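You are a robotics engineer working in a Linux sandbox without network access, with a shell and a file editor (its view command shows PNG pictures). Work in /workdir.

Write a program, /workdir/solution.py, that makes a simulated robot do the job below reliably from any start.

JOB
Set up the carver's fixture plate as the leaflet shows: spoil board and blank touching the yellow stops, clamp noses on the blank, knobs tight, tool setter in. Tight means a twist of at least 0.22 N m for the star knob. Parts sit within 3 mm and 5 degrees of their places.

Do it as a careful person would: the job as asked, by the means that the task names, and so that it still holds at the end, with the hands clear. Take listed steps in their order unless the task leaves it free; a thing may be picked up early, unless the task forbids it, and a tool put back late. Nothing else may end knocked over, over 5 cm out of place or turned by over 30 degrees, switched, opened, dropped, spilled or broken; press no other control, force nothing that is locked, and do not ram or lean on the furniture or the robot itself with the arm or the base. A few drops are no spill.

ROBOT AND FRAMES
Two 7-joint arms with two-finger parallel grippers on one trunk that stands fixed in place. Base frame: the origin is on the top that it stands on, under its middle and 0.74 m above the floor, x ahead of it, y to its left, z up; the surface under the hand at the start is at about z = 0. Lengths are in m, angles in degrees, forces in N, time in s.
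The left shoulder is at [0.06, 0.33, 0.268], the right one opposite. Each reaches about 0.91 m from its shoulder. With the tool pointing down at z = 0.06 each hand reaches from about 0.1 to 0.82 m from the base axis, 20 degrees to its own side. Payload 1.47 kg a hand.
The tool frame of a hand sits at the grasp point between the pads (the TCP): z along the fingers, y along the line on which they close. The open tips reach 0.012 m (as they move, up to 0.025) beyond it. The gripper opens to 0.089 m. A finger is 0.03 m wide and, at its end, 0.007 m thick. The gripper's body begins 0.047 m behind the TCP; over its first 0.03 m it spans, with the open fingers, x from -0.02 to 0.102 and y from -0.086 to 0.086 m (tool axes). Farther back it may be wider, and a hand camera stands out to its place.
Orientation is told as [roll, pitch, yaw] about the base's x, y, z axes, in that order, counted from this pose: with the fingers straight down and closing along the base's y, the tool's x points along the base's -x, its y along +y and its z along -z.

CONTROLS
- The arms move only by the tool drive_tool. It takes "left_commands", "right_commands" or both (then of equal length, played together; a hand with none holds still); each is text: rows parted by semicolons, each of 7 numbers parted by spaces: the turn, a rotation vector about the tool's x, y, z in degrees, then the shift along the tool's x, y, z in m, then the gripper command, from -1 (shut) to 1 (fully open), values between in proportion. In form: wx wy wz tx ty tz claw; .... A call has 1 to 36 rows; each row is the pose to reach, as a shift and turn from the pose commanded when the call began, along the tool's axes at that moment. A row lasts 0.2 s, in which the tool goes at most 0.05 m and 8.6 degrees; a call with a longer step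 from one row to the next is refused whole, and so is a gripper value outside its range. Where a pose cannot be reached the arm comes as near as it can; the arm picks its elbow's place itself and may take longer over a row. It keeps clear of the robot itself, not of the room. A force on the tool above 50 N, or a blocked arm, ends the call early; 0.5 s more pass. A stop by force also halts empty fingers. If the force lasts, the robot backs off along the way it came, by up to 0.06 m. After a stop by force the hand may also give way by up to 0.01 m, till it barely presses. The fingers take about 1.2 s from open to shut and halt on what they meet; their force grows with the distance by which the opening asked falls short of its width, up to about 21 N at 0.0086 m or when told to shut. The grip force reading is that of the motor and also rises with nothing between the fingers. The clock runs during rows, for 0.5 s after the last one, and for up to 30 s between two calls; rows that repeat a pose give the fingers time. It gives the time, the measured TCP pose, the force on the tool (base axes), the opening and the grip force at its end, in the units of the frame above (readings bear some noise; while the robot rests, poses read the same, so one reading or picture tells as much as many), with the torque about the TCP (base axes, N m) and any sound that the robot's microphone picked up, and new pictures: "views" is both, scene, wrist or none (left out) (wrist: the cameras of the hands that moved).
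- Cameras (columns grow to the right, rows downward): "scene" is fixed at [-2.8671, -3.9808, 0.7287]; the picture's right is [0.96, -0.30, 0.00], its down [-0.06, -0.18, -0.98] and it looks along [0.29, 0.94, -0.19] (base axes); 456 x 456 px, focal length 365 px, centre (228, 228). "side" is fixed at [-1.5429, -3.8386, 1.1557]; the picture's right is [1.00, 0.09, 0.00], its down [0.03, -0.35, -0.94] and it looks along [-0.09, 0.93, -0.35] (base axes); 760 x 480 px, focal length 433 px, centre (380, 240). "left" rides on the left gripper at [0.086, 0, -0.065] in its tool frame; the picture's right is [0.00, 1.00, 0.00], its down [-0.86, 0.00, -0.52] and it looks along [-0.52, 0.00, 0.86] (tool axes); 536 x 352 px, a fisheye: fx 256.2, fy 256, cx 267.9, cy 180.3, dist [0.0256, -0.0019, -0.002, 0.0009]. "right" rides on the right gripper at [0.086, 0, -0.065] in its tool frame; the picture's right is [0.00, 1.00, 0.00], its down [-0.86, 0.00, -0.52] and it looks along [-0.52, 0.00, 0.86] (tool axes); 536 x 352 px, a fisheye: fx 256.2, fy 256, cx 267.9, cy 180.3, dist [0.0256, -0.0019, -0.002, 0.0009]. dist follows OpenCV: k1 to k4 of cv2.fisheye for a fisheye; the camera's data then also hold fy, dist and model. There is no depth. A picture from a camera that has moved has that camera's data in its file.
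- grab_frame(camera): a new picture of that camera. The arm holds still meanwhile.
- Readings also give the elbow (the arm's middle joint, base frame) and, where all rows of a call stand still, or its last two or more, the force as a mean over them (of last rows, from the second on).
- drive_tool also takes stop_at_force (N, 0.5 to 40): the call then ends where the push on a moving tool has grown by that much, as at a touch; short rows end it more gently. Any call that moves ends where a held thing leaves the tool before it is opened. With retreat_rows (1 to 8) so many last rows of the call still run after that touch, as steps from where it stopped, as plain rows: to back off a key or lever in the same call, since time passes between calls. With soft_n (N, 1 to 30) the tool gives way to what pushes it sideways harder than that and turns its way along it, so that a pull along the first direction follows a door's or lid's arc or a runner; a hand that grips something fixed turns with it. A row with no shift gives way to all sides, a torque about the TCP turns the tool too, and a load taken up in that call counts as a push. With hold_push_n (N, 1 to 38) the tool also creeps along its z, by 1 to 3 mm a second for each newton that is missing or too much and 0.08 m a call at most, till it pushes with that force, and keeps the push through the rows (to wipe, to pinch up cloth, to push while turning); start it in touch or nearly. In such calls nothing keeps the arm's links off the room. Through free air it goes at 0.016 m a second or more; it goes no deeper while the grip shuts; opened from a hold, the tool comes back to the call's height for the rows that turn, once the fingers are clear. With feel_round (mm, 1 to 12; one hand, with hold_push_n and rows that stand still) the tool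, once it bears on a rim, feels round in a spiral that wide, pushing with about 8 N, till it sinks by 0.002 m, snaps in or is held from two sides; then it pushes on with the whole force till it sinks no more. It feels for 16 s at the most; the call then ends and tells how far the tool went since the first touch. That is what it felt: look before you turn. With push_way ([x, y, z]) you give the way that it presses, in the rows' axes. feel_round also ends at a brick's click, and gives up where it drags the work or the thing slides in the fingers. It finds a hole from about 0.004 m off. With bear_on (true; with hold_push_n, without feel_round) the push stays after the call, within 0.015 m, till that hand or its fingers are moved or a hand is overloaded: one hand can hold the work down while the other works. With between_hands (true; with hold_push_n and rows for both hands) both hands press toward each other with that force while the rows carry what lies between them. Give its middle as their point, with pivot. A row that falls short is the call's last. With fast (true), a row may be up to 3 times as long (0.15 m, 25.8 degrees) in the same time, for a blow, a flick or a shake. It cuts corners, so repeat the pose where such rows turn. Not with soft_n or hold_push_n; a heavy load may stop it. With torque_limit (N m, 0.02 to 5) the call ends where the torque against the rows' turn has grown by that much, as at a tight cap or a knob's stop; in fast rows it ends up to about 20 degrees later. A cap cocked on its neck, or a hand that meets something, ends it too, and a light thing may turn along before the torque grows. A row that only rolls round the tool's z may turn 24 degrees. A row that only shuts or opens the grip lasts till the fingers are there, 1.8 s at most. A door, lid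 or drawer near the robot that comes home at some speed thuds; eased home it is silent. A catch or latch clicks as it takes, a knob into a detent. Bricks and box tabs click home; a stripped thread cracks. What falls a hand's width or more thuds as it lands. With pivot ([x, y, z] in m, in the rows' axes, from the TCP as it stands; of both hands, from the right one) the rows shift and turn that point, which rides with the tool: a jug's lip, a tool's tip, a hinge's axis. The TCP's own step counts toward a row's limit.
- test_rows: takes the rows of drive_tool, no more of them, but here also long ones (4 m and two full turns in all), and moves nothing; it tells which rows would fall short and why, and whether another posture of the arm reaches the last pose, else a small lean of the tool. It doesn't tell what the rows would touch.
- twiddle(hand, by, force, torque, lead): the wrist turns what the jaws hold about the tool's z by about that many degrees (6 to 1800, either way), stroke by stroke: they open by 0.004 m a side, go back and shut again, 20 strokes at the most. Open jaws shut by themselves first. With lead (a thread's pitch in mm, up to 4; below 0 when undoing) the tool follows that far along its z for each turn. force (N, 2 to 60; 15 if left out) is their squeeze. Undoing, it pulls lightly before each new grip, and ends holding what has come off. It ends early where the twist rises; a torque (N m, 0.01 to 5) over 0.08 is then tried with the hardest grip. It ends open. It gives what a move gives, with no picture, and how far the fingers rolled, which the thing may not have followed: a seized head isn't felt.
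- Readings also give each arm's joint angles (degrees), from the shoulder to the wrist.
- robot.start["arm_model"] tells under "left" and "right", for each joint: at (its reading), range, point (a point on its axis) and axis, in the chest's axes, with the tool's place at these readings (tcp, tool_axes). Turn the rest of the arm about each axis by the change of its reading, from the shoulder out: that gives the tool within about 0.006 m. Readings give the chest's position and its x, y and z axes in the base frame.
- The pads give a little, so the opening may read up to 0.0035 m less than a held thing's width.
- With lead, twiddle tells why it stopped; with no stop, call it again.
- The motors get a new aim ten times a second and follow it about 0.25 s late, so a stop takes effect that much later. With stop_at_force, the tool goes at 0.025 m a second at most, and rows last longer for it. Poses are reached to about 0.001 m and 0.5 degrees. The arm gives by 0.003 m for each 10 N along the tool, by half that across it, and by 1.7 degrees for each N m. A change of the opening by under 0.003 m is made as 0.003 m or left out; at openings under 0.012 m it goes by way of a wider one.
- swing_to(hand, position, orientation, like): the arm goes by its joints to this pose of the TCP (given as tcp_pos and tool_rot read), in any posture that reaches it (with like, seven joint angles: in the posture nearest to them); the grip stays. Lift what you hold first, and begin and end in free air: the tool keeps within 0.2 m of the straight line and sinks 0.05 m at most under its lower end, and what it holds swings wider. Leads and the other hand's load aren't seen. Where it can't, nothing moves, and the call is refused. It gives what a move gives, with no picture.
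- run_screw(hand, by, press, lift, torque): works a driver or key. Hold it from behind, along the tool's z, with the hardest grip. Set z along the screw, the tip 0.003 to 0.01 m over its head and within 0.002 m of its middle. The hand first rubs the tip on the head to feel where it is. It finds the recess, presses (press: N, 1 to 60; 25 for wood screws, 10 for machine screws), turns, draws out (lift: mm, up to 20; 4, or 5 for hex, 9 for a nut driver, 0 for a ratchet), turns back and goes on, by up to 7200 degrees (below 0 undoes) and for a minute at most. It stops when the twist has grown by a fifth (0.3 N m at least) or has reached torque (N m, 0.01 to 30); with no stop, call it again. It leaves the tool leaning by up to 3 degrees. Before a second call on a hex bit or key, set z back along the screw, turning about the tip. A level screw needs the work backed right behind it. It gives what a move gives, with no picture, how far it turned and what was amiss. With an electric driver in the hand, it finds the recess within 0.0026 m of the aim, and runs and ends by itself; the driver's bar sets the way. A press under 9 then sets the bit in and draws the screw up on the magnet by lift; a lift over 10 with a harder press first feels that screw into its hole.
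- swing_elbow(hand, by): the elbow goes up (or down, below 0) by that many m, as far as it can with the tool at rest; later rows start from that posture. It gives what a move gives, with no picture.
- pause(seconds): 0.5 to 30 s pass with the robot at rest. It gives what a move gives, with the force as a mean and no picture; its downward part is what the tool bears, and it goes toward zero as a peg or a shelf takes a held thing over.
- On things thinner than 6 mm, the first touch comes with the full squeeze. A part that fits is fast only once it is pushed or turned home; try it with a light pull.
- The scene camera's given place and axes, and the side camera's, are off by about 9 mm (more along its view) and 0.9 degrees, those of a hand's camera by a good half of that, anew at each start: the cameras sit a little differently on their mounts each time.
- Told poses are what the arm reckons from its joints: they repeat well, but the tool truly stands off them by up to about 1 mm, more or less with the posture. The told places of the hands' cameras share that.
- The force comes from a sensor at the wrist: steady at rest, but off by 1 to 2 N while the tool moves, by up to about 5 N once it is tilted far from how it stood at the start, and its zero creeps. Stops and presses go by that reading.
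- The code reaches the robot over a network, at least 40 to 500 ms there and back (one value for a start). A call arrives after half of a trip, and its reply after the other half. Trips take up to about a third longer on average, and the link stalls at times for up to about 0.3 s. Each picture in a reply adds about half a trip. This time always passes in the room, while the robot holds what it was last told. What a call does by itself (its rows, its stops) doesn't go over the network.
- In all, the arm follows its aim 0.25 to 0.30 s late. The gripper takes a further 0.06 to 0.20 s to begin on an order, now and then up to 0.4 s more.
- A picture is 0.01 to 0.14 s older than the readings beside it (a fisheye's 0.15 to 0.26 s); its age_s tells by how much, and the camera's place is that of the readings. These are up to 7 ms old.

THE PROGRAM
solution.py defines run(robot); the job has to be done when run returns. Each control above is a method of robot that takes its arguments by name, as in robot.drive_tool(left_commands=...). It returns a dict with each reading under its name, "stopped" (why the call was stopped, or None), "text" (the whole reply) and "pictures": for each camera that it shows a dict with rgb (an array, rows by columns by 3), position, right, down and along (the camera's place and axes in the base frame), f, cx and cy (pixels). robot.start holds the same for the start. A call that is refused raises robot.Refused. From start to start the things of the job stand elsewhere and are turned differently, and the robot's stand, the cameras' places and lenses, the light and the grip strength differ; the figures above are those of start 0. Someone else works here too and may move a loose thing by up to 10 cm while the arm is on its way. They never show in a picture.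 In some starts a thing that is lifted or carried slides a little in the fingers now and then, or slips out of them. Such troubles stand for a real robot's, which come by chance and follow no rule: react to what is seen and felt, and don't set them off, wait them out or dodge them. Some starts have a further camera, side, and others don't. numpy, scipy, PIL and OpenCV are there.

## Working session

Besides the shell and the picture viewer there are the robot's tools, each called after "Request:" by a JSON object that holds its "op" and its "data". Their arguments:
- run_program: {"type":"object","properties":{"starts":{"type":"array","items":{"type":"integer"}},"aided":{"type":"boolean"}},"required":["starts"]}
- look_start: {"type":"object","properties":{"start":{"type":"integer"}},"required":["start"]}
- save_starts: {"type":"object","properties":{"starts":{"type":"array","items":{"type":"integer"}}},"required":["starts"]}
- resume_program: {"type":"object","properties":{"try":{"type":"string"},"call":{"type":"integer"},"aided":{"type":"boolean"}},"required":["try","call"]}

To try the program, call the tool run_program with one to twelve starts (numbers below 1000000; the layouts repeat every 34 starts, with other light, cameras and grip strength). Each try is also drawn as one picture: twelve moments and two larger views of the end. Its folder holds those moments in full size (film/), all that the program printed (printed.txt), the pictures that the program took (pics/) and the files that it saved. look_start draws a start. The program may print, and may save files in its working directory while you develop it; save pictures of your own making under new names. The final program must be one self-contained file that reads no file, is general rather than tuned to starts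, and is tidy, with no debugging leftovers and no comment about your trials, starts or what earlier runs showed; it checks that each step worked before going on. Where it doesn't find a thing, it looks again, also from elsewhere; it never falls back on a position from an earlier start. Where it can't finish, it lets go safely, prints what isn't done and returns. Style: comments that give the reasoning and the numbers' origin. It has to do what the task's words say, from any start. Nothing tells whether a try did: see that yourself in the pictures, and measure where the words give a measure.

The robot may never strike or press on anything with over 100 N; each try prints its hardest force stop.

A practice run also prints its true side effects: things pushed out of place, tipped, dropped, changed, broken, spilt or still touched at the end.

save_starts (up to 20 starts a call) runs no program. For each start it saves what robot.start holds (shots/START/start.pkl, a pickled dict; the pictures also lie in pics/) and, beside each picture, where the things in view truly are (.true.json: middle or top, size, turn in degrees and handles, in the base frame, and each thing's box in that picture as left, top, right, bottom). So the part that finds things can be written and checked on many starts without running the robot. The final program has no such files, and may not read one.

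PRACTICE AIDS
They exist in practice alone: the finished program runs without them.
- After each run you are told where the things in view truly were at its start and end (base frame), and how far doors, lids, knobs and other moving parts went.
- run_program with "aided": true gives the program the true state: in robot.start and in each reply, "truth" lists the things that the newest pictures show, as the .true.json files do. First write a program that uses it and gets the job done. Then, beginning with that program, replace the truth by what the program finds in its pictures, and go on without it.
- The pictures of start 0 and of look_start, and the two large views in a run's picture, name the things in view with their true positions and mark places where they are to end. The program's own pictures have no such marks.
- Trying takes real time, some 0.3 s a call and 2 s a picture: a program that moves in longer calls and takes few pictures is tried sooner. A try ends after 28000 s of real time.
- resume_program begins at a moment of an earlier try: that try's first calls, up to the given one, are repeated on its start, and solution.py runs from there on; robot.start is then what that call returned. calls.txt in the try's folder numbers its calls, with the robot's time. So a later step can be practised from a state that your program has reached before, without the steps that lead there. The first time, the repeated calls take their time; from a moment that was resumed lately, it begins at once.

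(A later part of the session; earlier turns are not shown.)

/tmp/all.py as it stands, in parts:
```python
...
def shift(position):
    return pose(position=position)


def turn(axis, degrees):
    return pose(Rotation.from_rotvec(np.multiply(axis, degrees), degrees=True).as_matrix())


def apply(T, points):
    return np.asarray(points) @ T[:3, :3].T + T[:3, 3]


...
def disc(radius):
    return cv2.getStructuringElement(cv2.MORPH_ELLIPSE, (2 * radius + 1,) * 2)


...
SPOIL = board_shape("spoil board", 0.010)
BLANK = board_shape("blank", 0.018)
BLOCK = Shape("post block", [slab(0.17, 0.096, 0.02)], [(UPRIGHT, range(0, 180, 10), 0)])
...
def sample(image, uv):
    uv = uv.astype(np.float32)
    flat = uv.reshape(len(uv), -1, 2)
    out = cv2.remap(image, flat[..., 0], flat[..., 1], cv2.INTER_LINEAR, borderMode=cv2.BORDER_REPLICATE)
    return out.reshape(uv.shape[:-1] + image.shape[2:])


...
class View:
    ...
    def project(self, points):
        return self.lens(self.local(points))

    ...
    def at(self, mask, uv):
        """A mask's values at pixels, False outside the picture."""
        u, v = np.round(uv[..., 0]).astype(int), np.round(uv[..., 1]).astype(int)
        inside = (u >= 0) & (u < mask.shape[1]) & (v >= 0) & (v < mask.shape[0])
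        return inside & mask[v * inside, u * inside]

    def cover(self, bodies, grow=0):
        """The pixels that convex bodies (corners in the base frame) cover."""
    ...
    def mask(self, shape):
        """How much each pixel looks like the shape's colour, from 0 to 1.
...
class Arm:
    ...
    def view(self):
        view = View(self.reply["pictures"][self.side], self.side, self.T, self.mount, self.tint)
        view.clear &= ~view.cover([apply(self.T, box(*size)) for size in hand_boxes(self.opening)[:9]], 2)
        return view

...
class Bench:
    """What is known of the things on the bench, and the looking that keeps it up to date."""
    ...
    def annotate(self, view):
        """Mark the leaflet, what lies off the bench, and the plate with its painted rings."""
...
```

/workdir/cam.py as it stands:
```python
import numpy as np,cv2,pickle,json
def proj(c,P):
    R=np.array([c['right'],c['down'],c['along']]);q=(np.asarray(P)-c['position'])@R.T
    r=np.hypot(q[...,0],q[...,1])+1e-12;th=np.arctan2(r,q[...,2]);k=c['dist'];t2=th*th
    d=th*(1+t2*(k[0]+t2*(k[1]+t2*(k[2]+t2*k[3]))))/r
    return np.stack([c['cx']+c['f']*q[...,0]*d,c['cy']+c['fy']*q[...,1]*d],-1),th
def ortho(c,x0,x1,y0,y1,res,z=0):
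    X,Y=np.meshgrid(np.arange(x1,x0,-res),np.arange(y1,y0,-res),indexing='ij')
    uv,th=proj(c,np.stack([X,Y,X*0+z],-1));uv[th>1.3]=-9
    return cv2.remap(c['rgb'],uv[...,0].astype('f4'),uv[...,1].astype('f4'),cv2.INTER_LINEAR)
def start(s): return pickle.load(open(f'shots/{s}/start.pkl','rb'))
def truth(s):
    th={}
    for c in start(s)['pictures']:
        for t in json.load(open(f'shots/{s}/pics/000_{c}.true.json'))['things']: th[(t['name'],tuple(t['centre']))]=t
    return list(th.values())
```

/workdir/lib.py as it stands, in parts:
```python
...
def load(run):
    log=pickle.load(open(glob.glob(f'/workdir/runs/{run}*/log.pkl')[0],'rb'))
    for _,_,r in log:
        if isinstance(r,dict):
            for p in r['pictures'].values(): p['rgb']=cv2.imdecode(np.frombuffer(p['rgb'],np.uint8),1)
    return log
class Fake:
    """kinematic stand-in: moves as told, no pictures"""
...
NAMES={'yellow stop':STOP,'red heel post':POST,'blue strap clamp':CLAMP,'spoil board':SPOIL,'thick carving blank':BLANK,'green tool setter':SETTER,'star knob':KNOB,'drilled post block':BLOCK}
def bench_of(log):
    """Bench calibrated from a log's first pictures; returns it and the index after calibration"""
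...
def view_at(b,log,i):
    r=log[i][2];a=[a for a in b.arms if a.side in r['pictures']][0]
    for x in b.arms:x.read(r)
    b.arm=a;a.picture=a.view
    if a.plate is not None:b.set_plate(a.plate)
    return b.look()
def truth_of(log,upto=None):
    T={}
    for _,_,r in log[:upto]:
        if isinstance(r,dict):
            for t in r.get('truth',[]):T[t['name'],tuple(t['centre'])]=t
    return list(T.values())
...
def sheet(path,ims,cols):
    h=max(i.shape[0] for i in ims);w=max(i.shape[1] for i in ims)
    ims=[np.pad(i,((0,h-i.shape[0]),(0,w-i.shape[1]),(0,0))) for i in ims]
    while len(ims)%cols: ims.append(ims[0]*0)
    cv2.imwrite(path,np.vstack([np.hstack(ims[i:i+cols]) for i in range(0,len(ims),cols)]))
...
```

View /workdir/v/a.png

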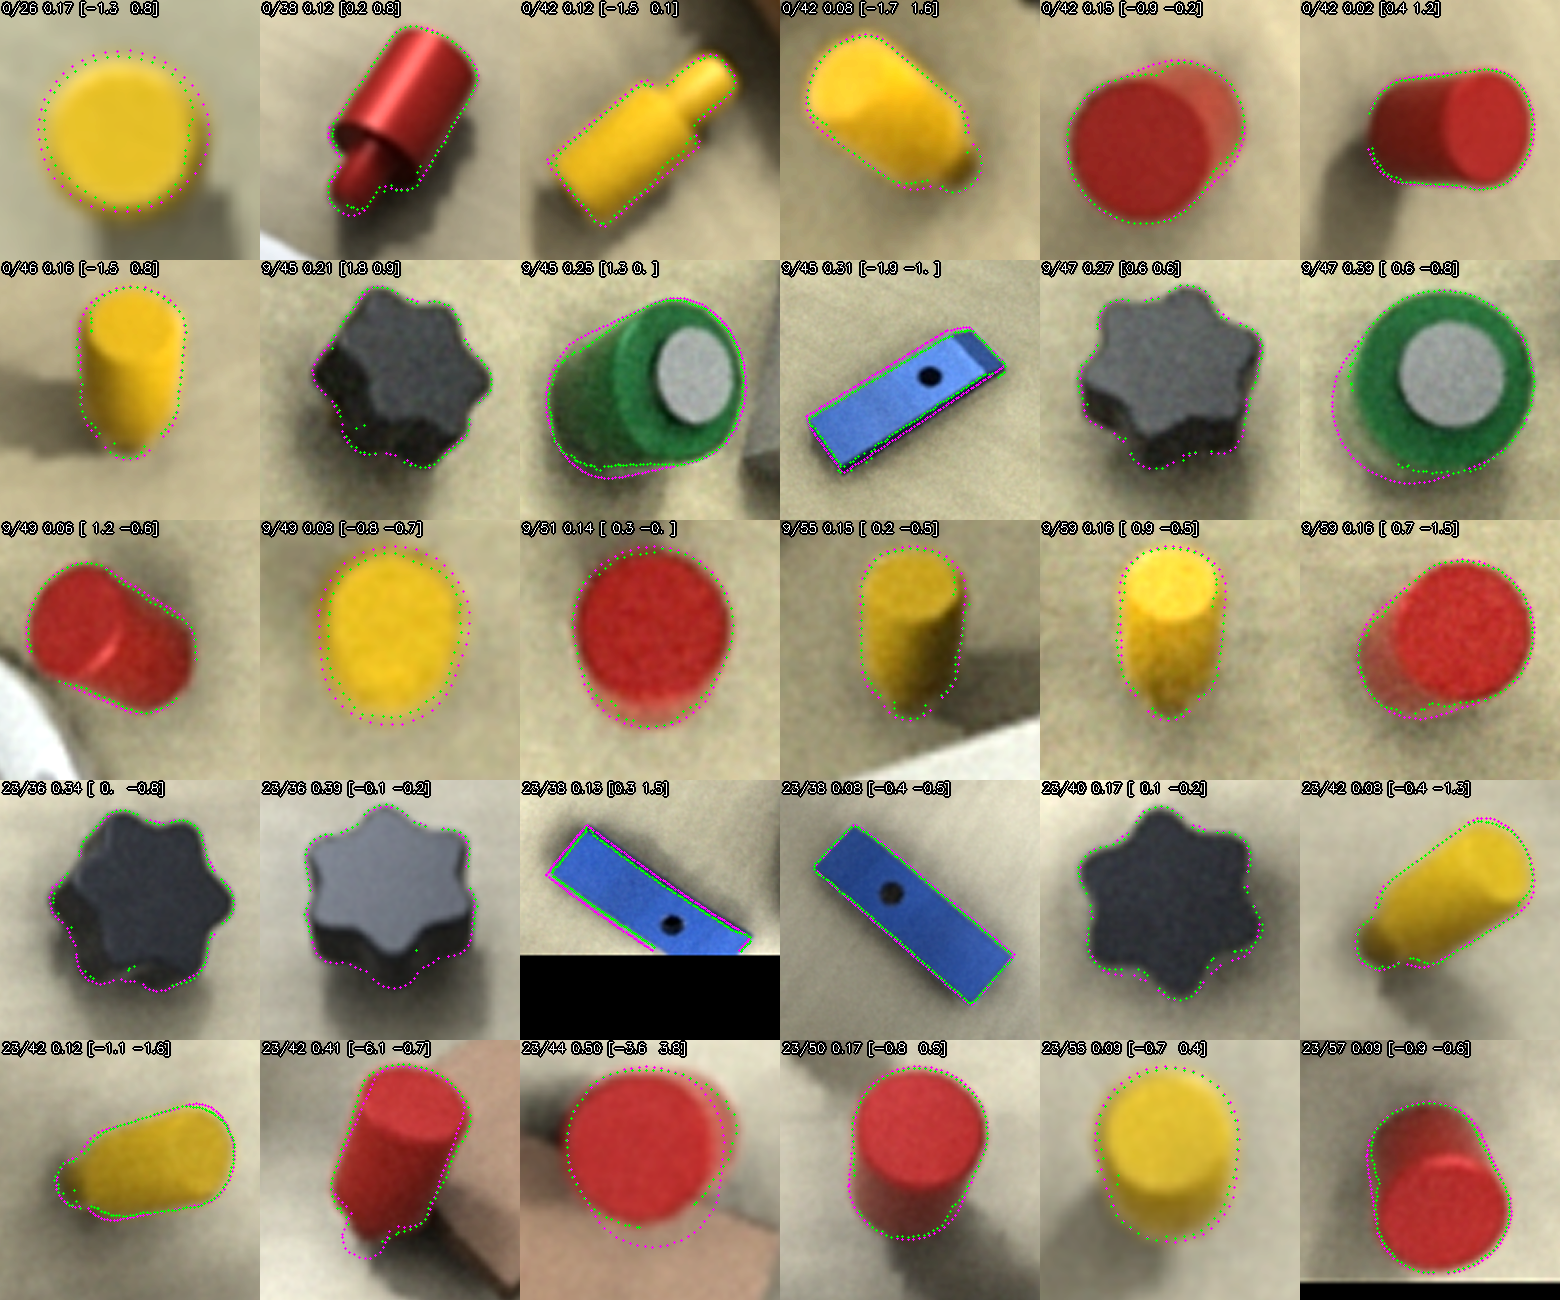

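```bash
cd /workdir && cat > t8.py <<'E'
from lib import *
ims=[]
for run in sys.argv[1:]:
    log=load(run);b,pics=bench_of(log);T=truth_of(log);n=0
    for i in pics:
        v=view_at(b,log,i);b.annotate(v);s=''
        for t in T:
            sh=NAMES.get(t['name'])
            if sh in(BLANK,SPOIL,BLOCK) and norm(v.eye-t['centre'])<.42:
                P=shift([*t['centre'][:2],0])@turn(Z,t['yaw'])
                pts=apply(P,np.random.uniform(-1,1,(300,3))*[.08,.022,0]+[0,0,sh.height]);uv=v.project(pts);uv=uv[v.at(v.clear,uv)]
                if len(uv)>150:
                    a,bb=sample(v.a,uv),sample(v.b,uv);s+=f" {sh.name[:5]}({np.median(a):.2f}±{a.std():.2f},{np.median(bb):.2f}±{bb.std():.2f})"
        if s:print(run,i,s)
        if s.count('(')>=2 and n<3:
            n+=1
            ims+=[v.rgb[::-1,::-1,::-1],(np.dstack([v.mask(s) for s in(BLANK,SPOIL,BLOCK)])*255).astype(np.uint8)[::-1,::-1]]
sheet('v/a.png',ims[:16],4)
E
python3 t8.py 007_start0 007_start9 007_start23
```

```text
007_start0 24  post (0.21±0.01,0.13±0.02)
007_start0 26  spoil(0.13±0.01,-0.00±0.01) blank(0.15±0.01,-0.03±0.02) post (0.24±0.01,0.20±0.01)
007_start0 29  spoil(0.18±0.01,0.06±0.01)
007_start0 31  blank(0.17±0.01,-0.01±0.02) post (0.25±0.01,0.21±0.02)
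007_start0 38  spoil(0.18±0.01,0.07±0.01)
007_start0 40  spoil(0.16±0.01,0.03±0.01) blank(0.15±0.02,-0.02±0.03) post (0.27±0.02,0.25±0.02)
007_start0 42  post (0.22±0.03,0.14±0.04)
007_start0 46  post (0.27±0.01,0.23±0.02)
007_start9 33  spoil(0.15±0.02,0.02±0.02) blank(0.14±0.01,-0.04±0.03) post (0.23±0.02,0.19±0.04)
007_start9 35  spoil(0.17±0.02,0.04±0.02) blank(0.15±0.02,-0.03±0.03) post (0.24±0.03,0.20±0.03)
007_start9 51  spoil(0.18±0.01,0.07±0.02)
007_start9 53  spoil(0.18±0.01,0.06±0.01) blank(0.16±0.01,-0.01±0.03)
007_start9 55  spoil(0.16±0.02,0.04±0.02) blank(0.14±0.02,-0.05±0.02) post (0.24±0.01,0.20±0.03)
007_start9 57  spoil(0.17±0.02,0.05±0.03) blank(0.15±0.02,-0.02±0.04) post (0.25±0.02,0.21±0.02)
007_start9 59  spoil(0.15±0.02,0.01±0.02) blank(0.14±0.02,-0.04±0.03)
007_start23 23  blank(0.13±0.01,-0.05±0.02) post (0.23±0.01,0.18±0.02)
007_start23 25  blank(0.15±0.01,-0.03±0.03) post (0.23±0.01,0.19±0.02)
007_start23 27  spoil(0.16±0.11,0.04±0.02)
007_start23 42  spoil(0.17±0.13,0.05±0.02)
007_start23 44  spoil(0.17±0.01,0.06±0.01) blank(0.17±0.01,0.00±0.02)
007_start23 47  spoil(0.17±0.17,0.07±0.02)
007_start23 50  spoil(0.14±0.01,0.01±0.01) blank(0.17±0.02,-0.00±0.04)
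007_start23 52  blank(0.17±0.02,-0.00±0.04) post (0.25±0.01,0.23±0.01)
007_start23 55  spoil(0.14±0.01,0.00±0.01) blank(0.17±0.01,0.02±0.03) post (0.26±0.01,0.23±0.01)
007_start23 57  blank(0.13±0.03,-0.04±0.04) post (0.23±0.01,0.17±0.02)
```

View /workdir/v/a.png

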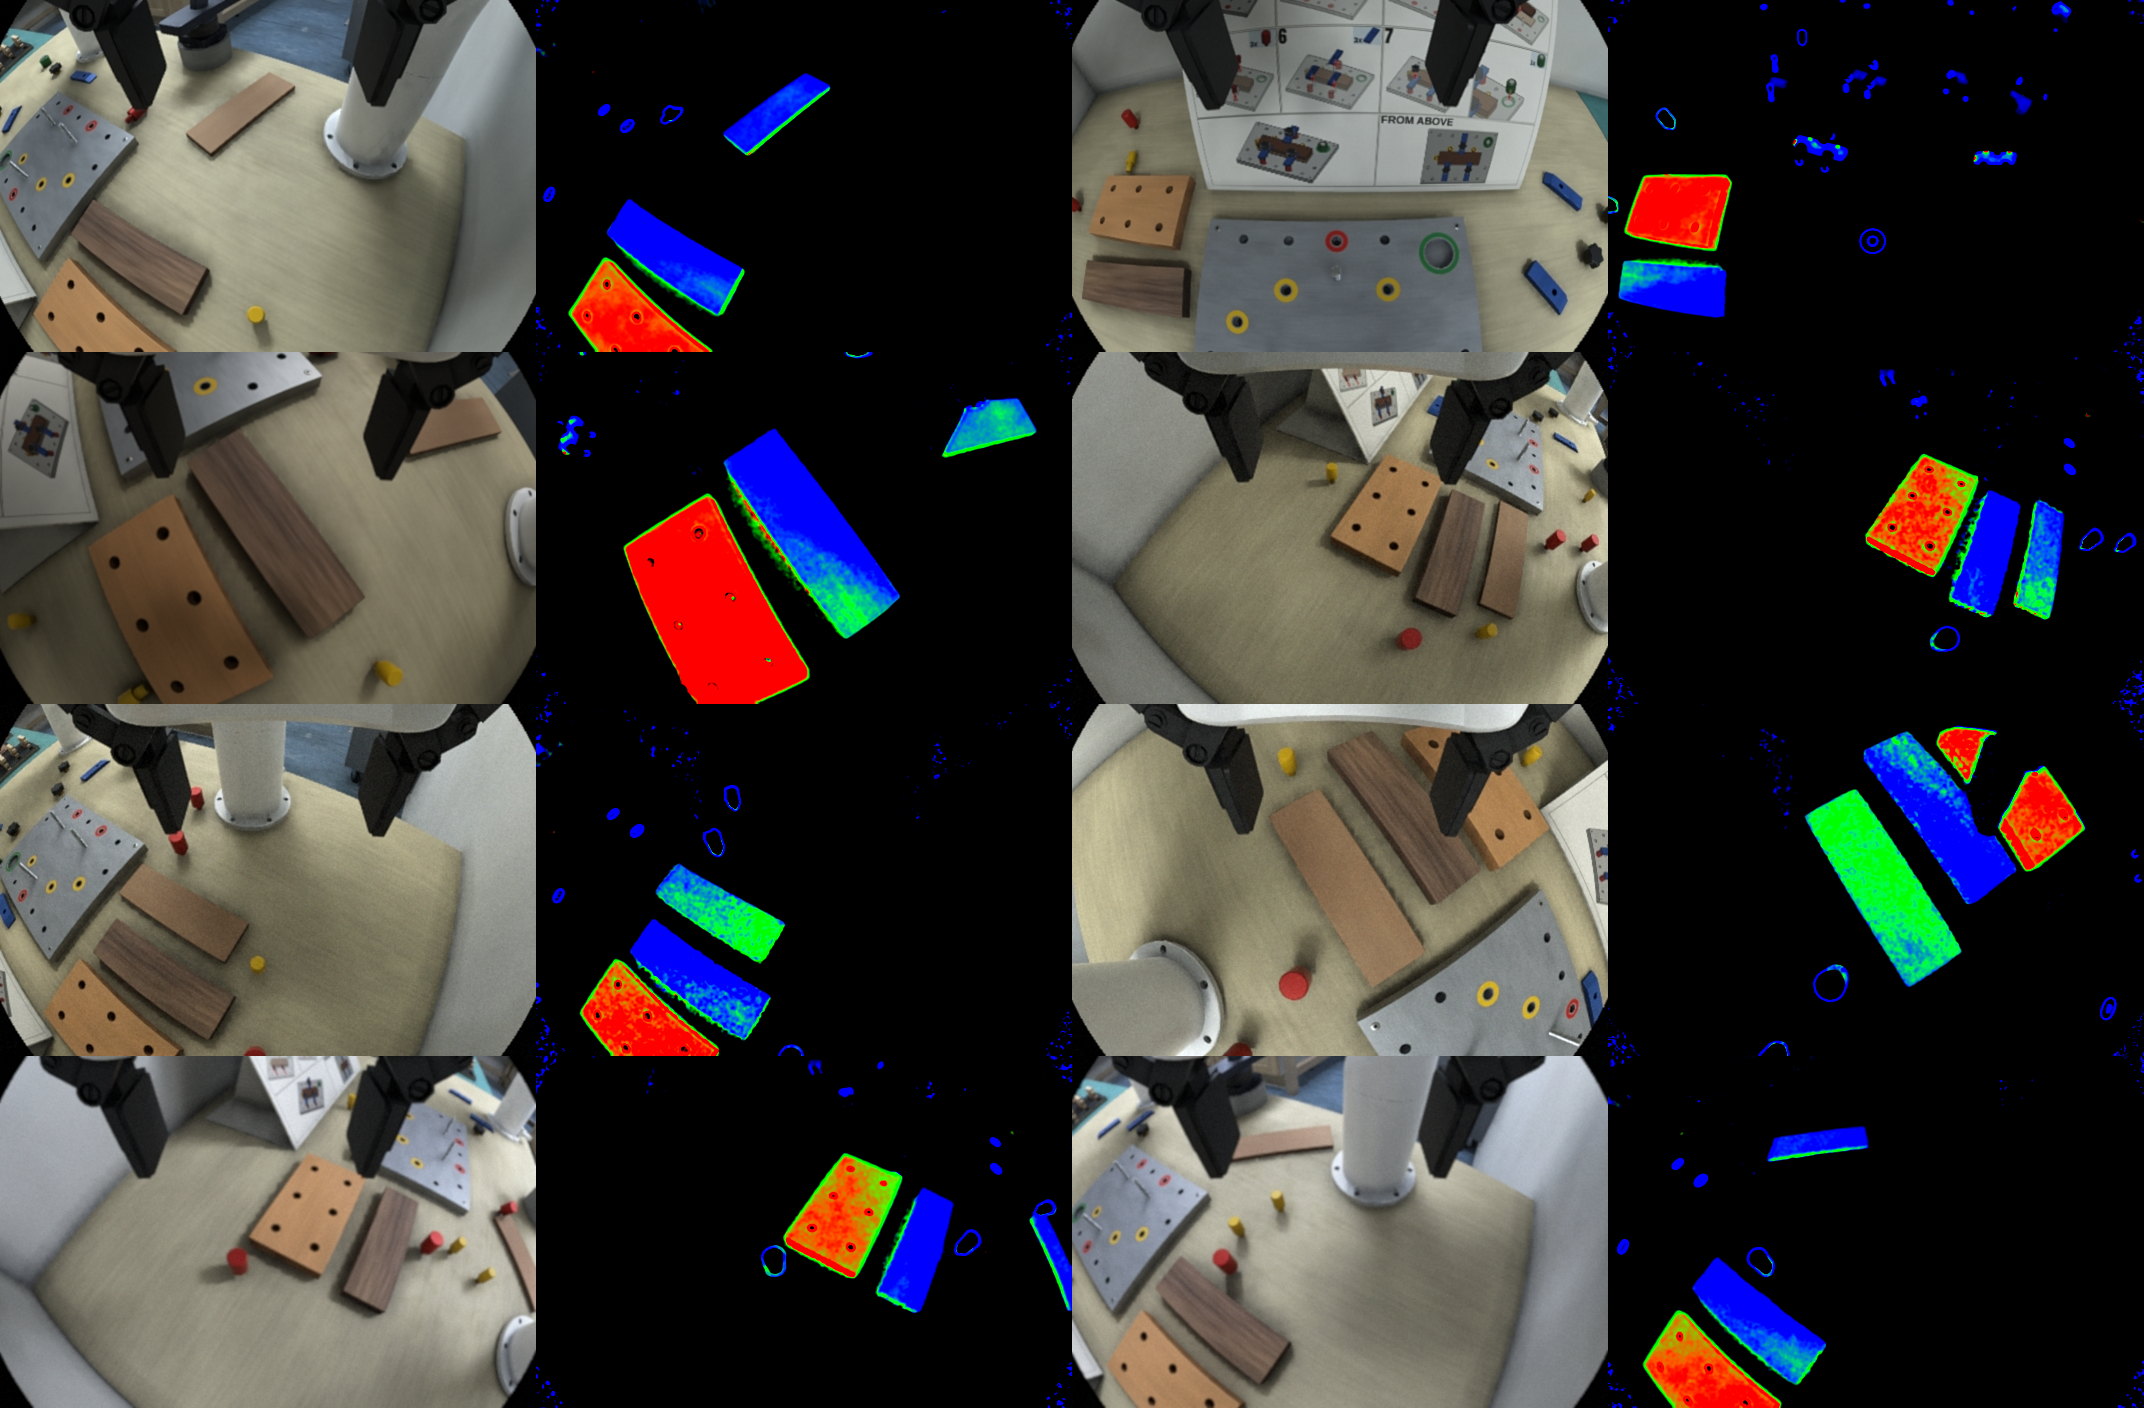

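```bash
cd /workdir && cat > t9.py <<'E'
from lib import *
import cam
def feats(v,sh,t):
    P=shift([*t['centre'][:2],0])@turn(Z,t['yaw'])
    m=v.cover([apply(P,sh.corners)]);wood=(v.a-.25*v.b>.08)&(v.a<.5)
    inner=cv2.erode((m&wood&v.clear).astype('u1'),disc(2))>0
    if inner.sum()<.45*m.sum() or inner.sum()<200:return
    ring=(cv2.dilate(m.astype('u1'),disc(14))>0)&~m&v.clear&(abs(v.a)<.06)&(abs(v.b)<.12)
    if ring.sum()<50:return
    return np.median(v.a[inner]),np.median(v.b[inner]),np.median(v.light[inner])-np.percentile(v.light[ring],70),np.median(v.a[inner])-np.median(v.a[ring]),np.median(v.b[inner])-np.median(v.b[ring])
F={BLANK:[],SPOIL:[],BLOCK:[]}
def add(v,T):
    for t in T:
        sh=NAMES.get(t['name'])
        if sh in F and norm(v.eye-t['centre'])<.55:
            f=feats(v,sh,t)
            if f:F[sh].append(f)
for s in range(34):
    b=Bench(Fake(cam.start(s)))
    for a in b.arms:add(a.view(),cam.truth(s))
for run in ('007_start0','007_start9','007_start23'):
    log=load(run);b,pics=bench_of(log);T=truth_of(log)
    for i in pics:add(view_at(b,log,i),T)
for sh,f in F.items():
    print(sh.name,len(f));print(np.percentile(f,[0,5,50,95,100],axis=0).round(2))
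E
python3 t9.py
```

```text
blank 70
[[ 0.1  -0.08 -0.65  0.11 -0.03]
 [ 0.14 -0.04 -0.59  0.14 -0.02]
 [ 0.16 -0.01 -0.49  0.15 -0.01]
 [ 0.17  0.01 -0.34  0.16 -0.  ]
 [ 0.18  0.04 -0.19  0.17  0.03]]
spoil board 39
[[ 0.13 -0.01 -0.45  0.14  0.03]
 [ 0.14  0.01 -0.37  0.14  0.04]
 [ 0.17  0.06 -0.26  0.17  0.06]
 [ 0.19  0.08 -0.1   0.18  0.08]
 [ 0.19  0.09 -0.05  0.19  0.08]]
post block 40
[[ 0.21  0.13 -0.22  0.2   0.13]
 [ 0.22  0.18 -0.12  0.21  0.17]
 [ 0.24  0.2  -0.05  0.23  0.19]
 [ 0.26  0.23  0.15  0.25  0.2 ]
 [ 0.27  0.24  0.31  0.25  0.22]]
```

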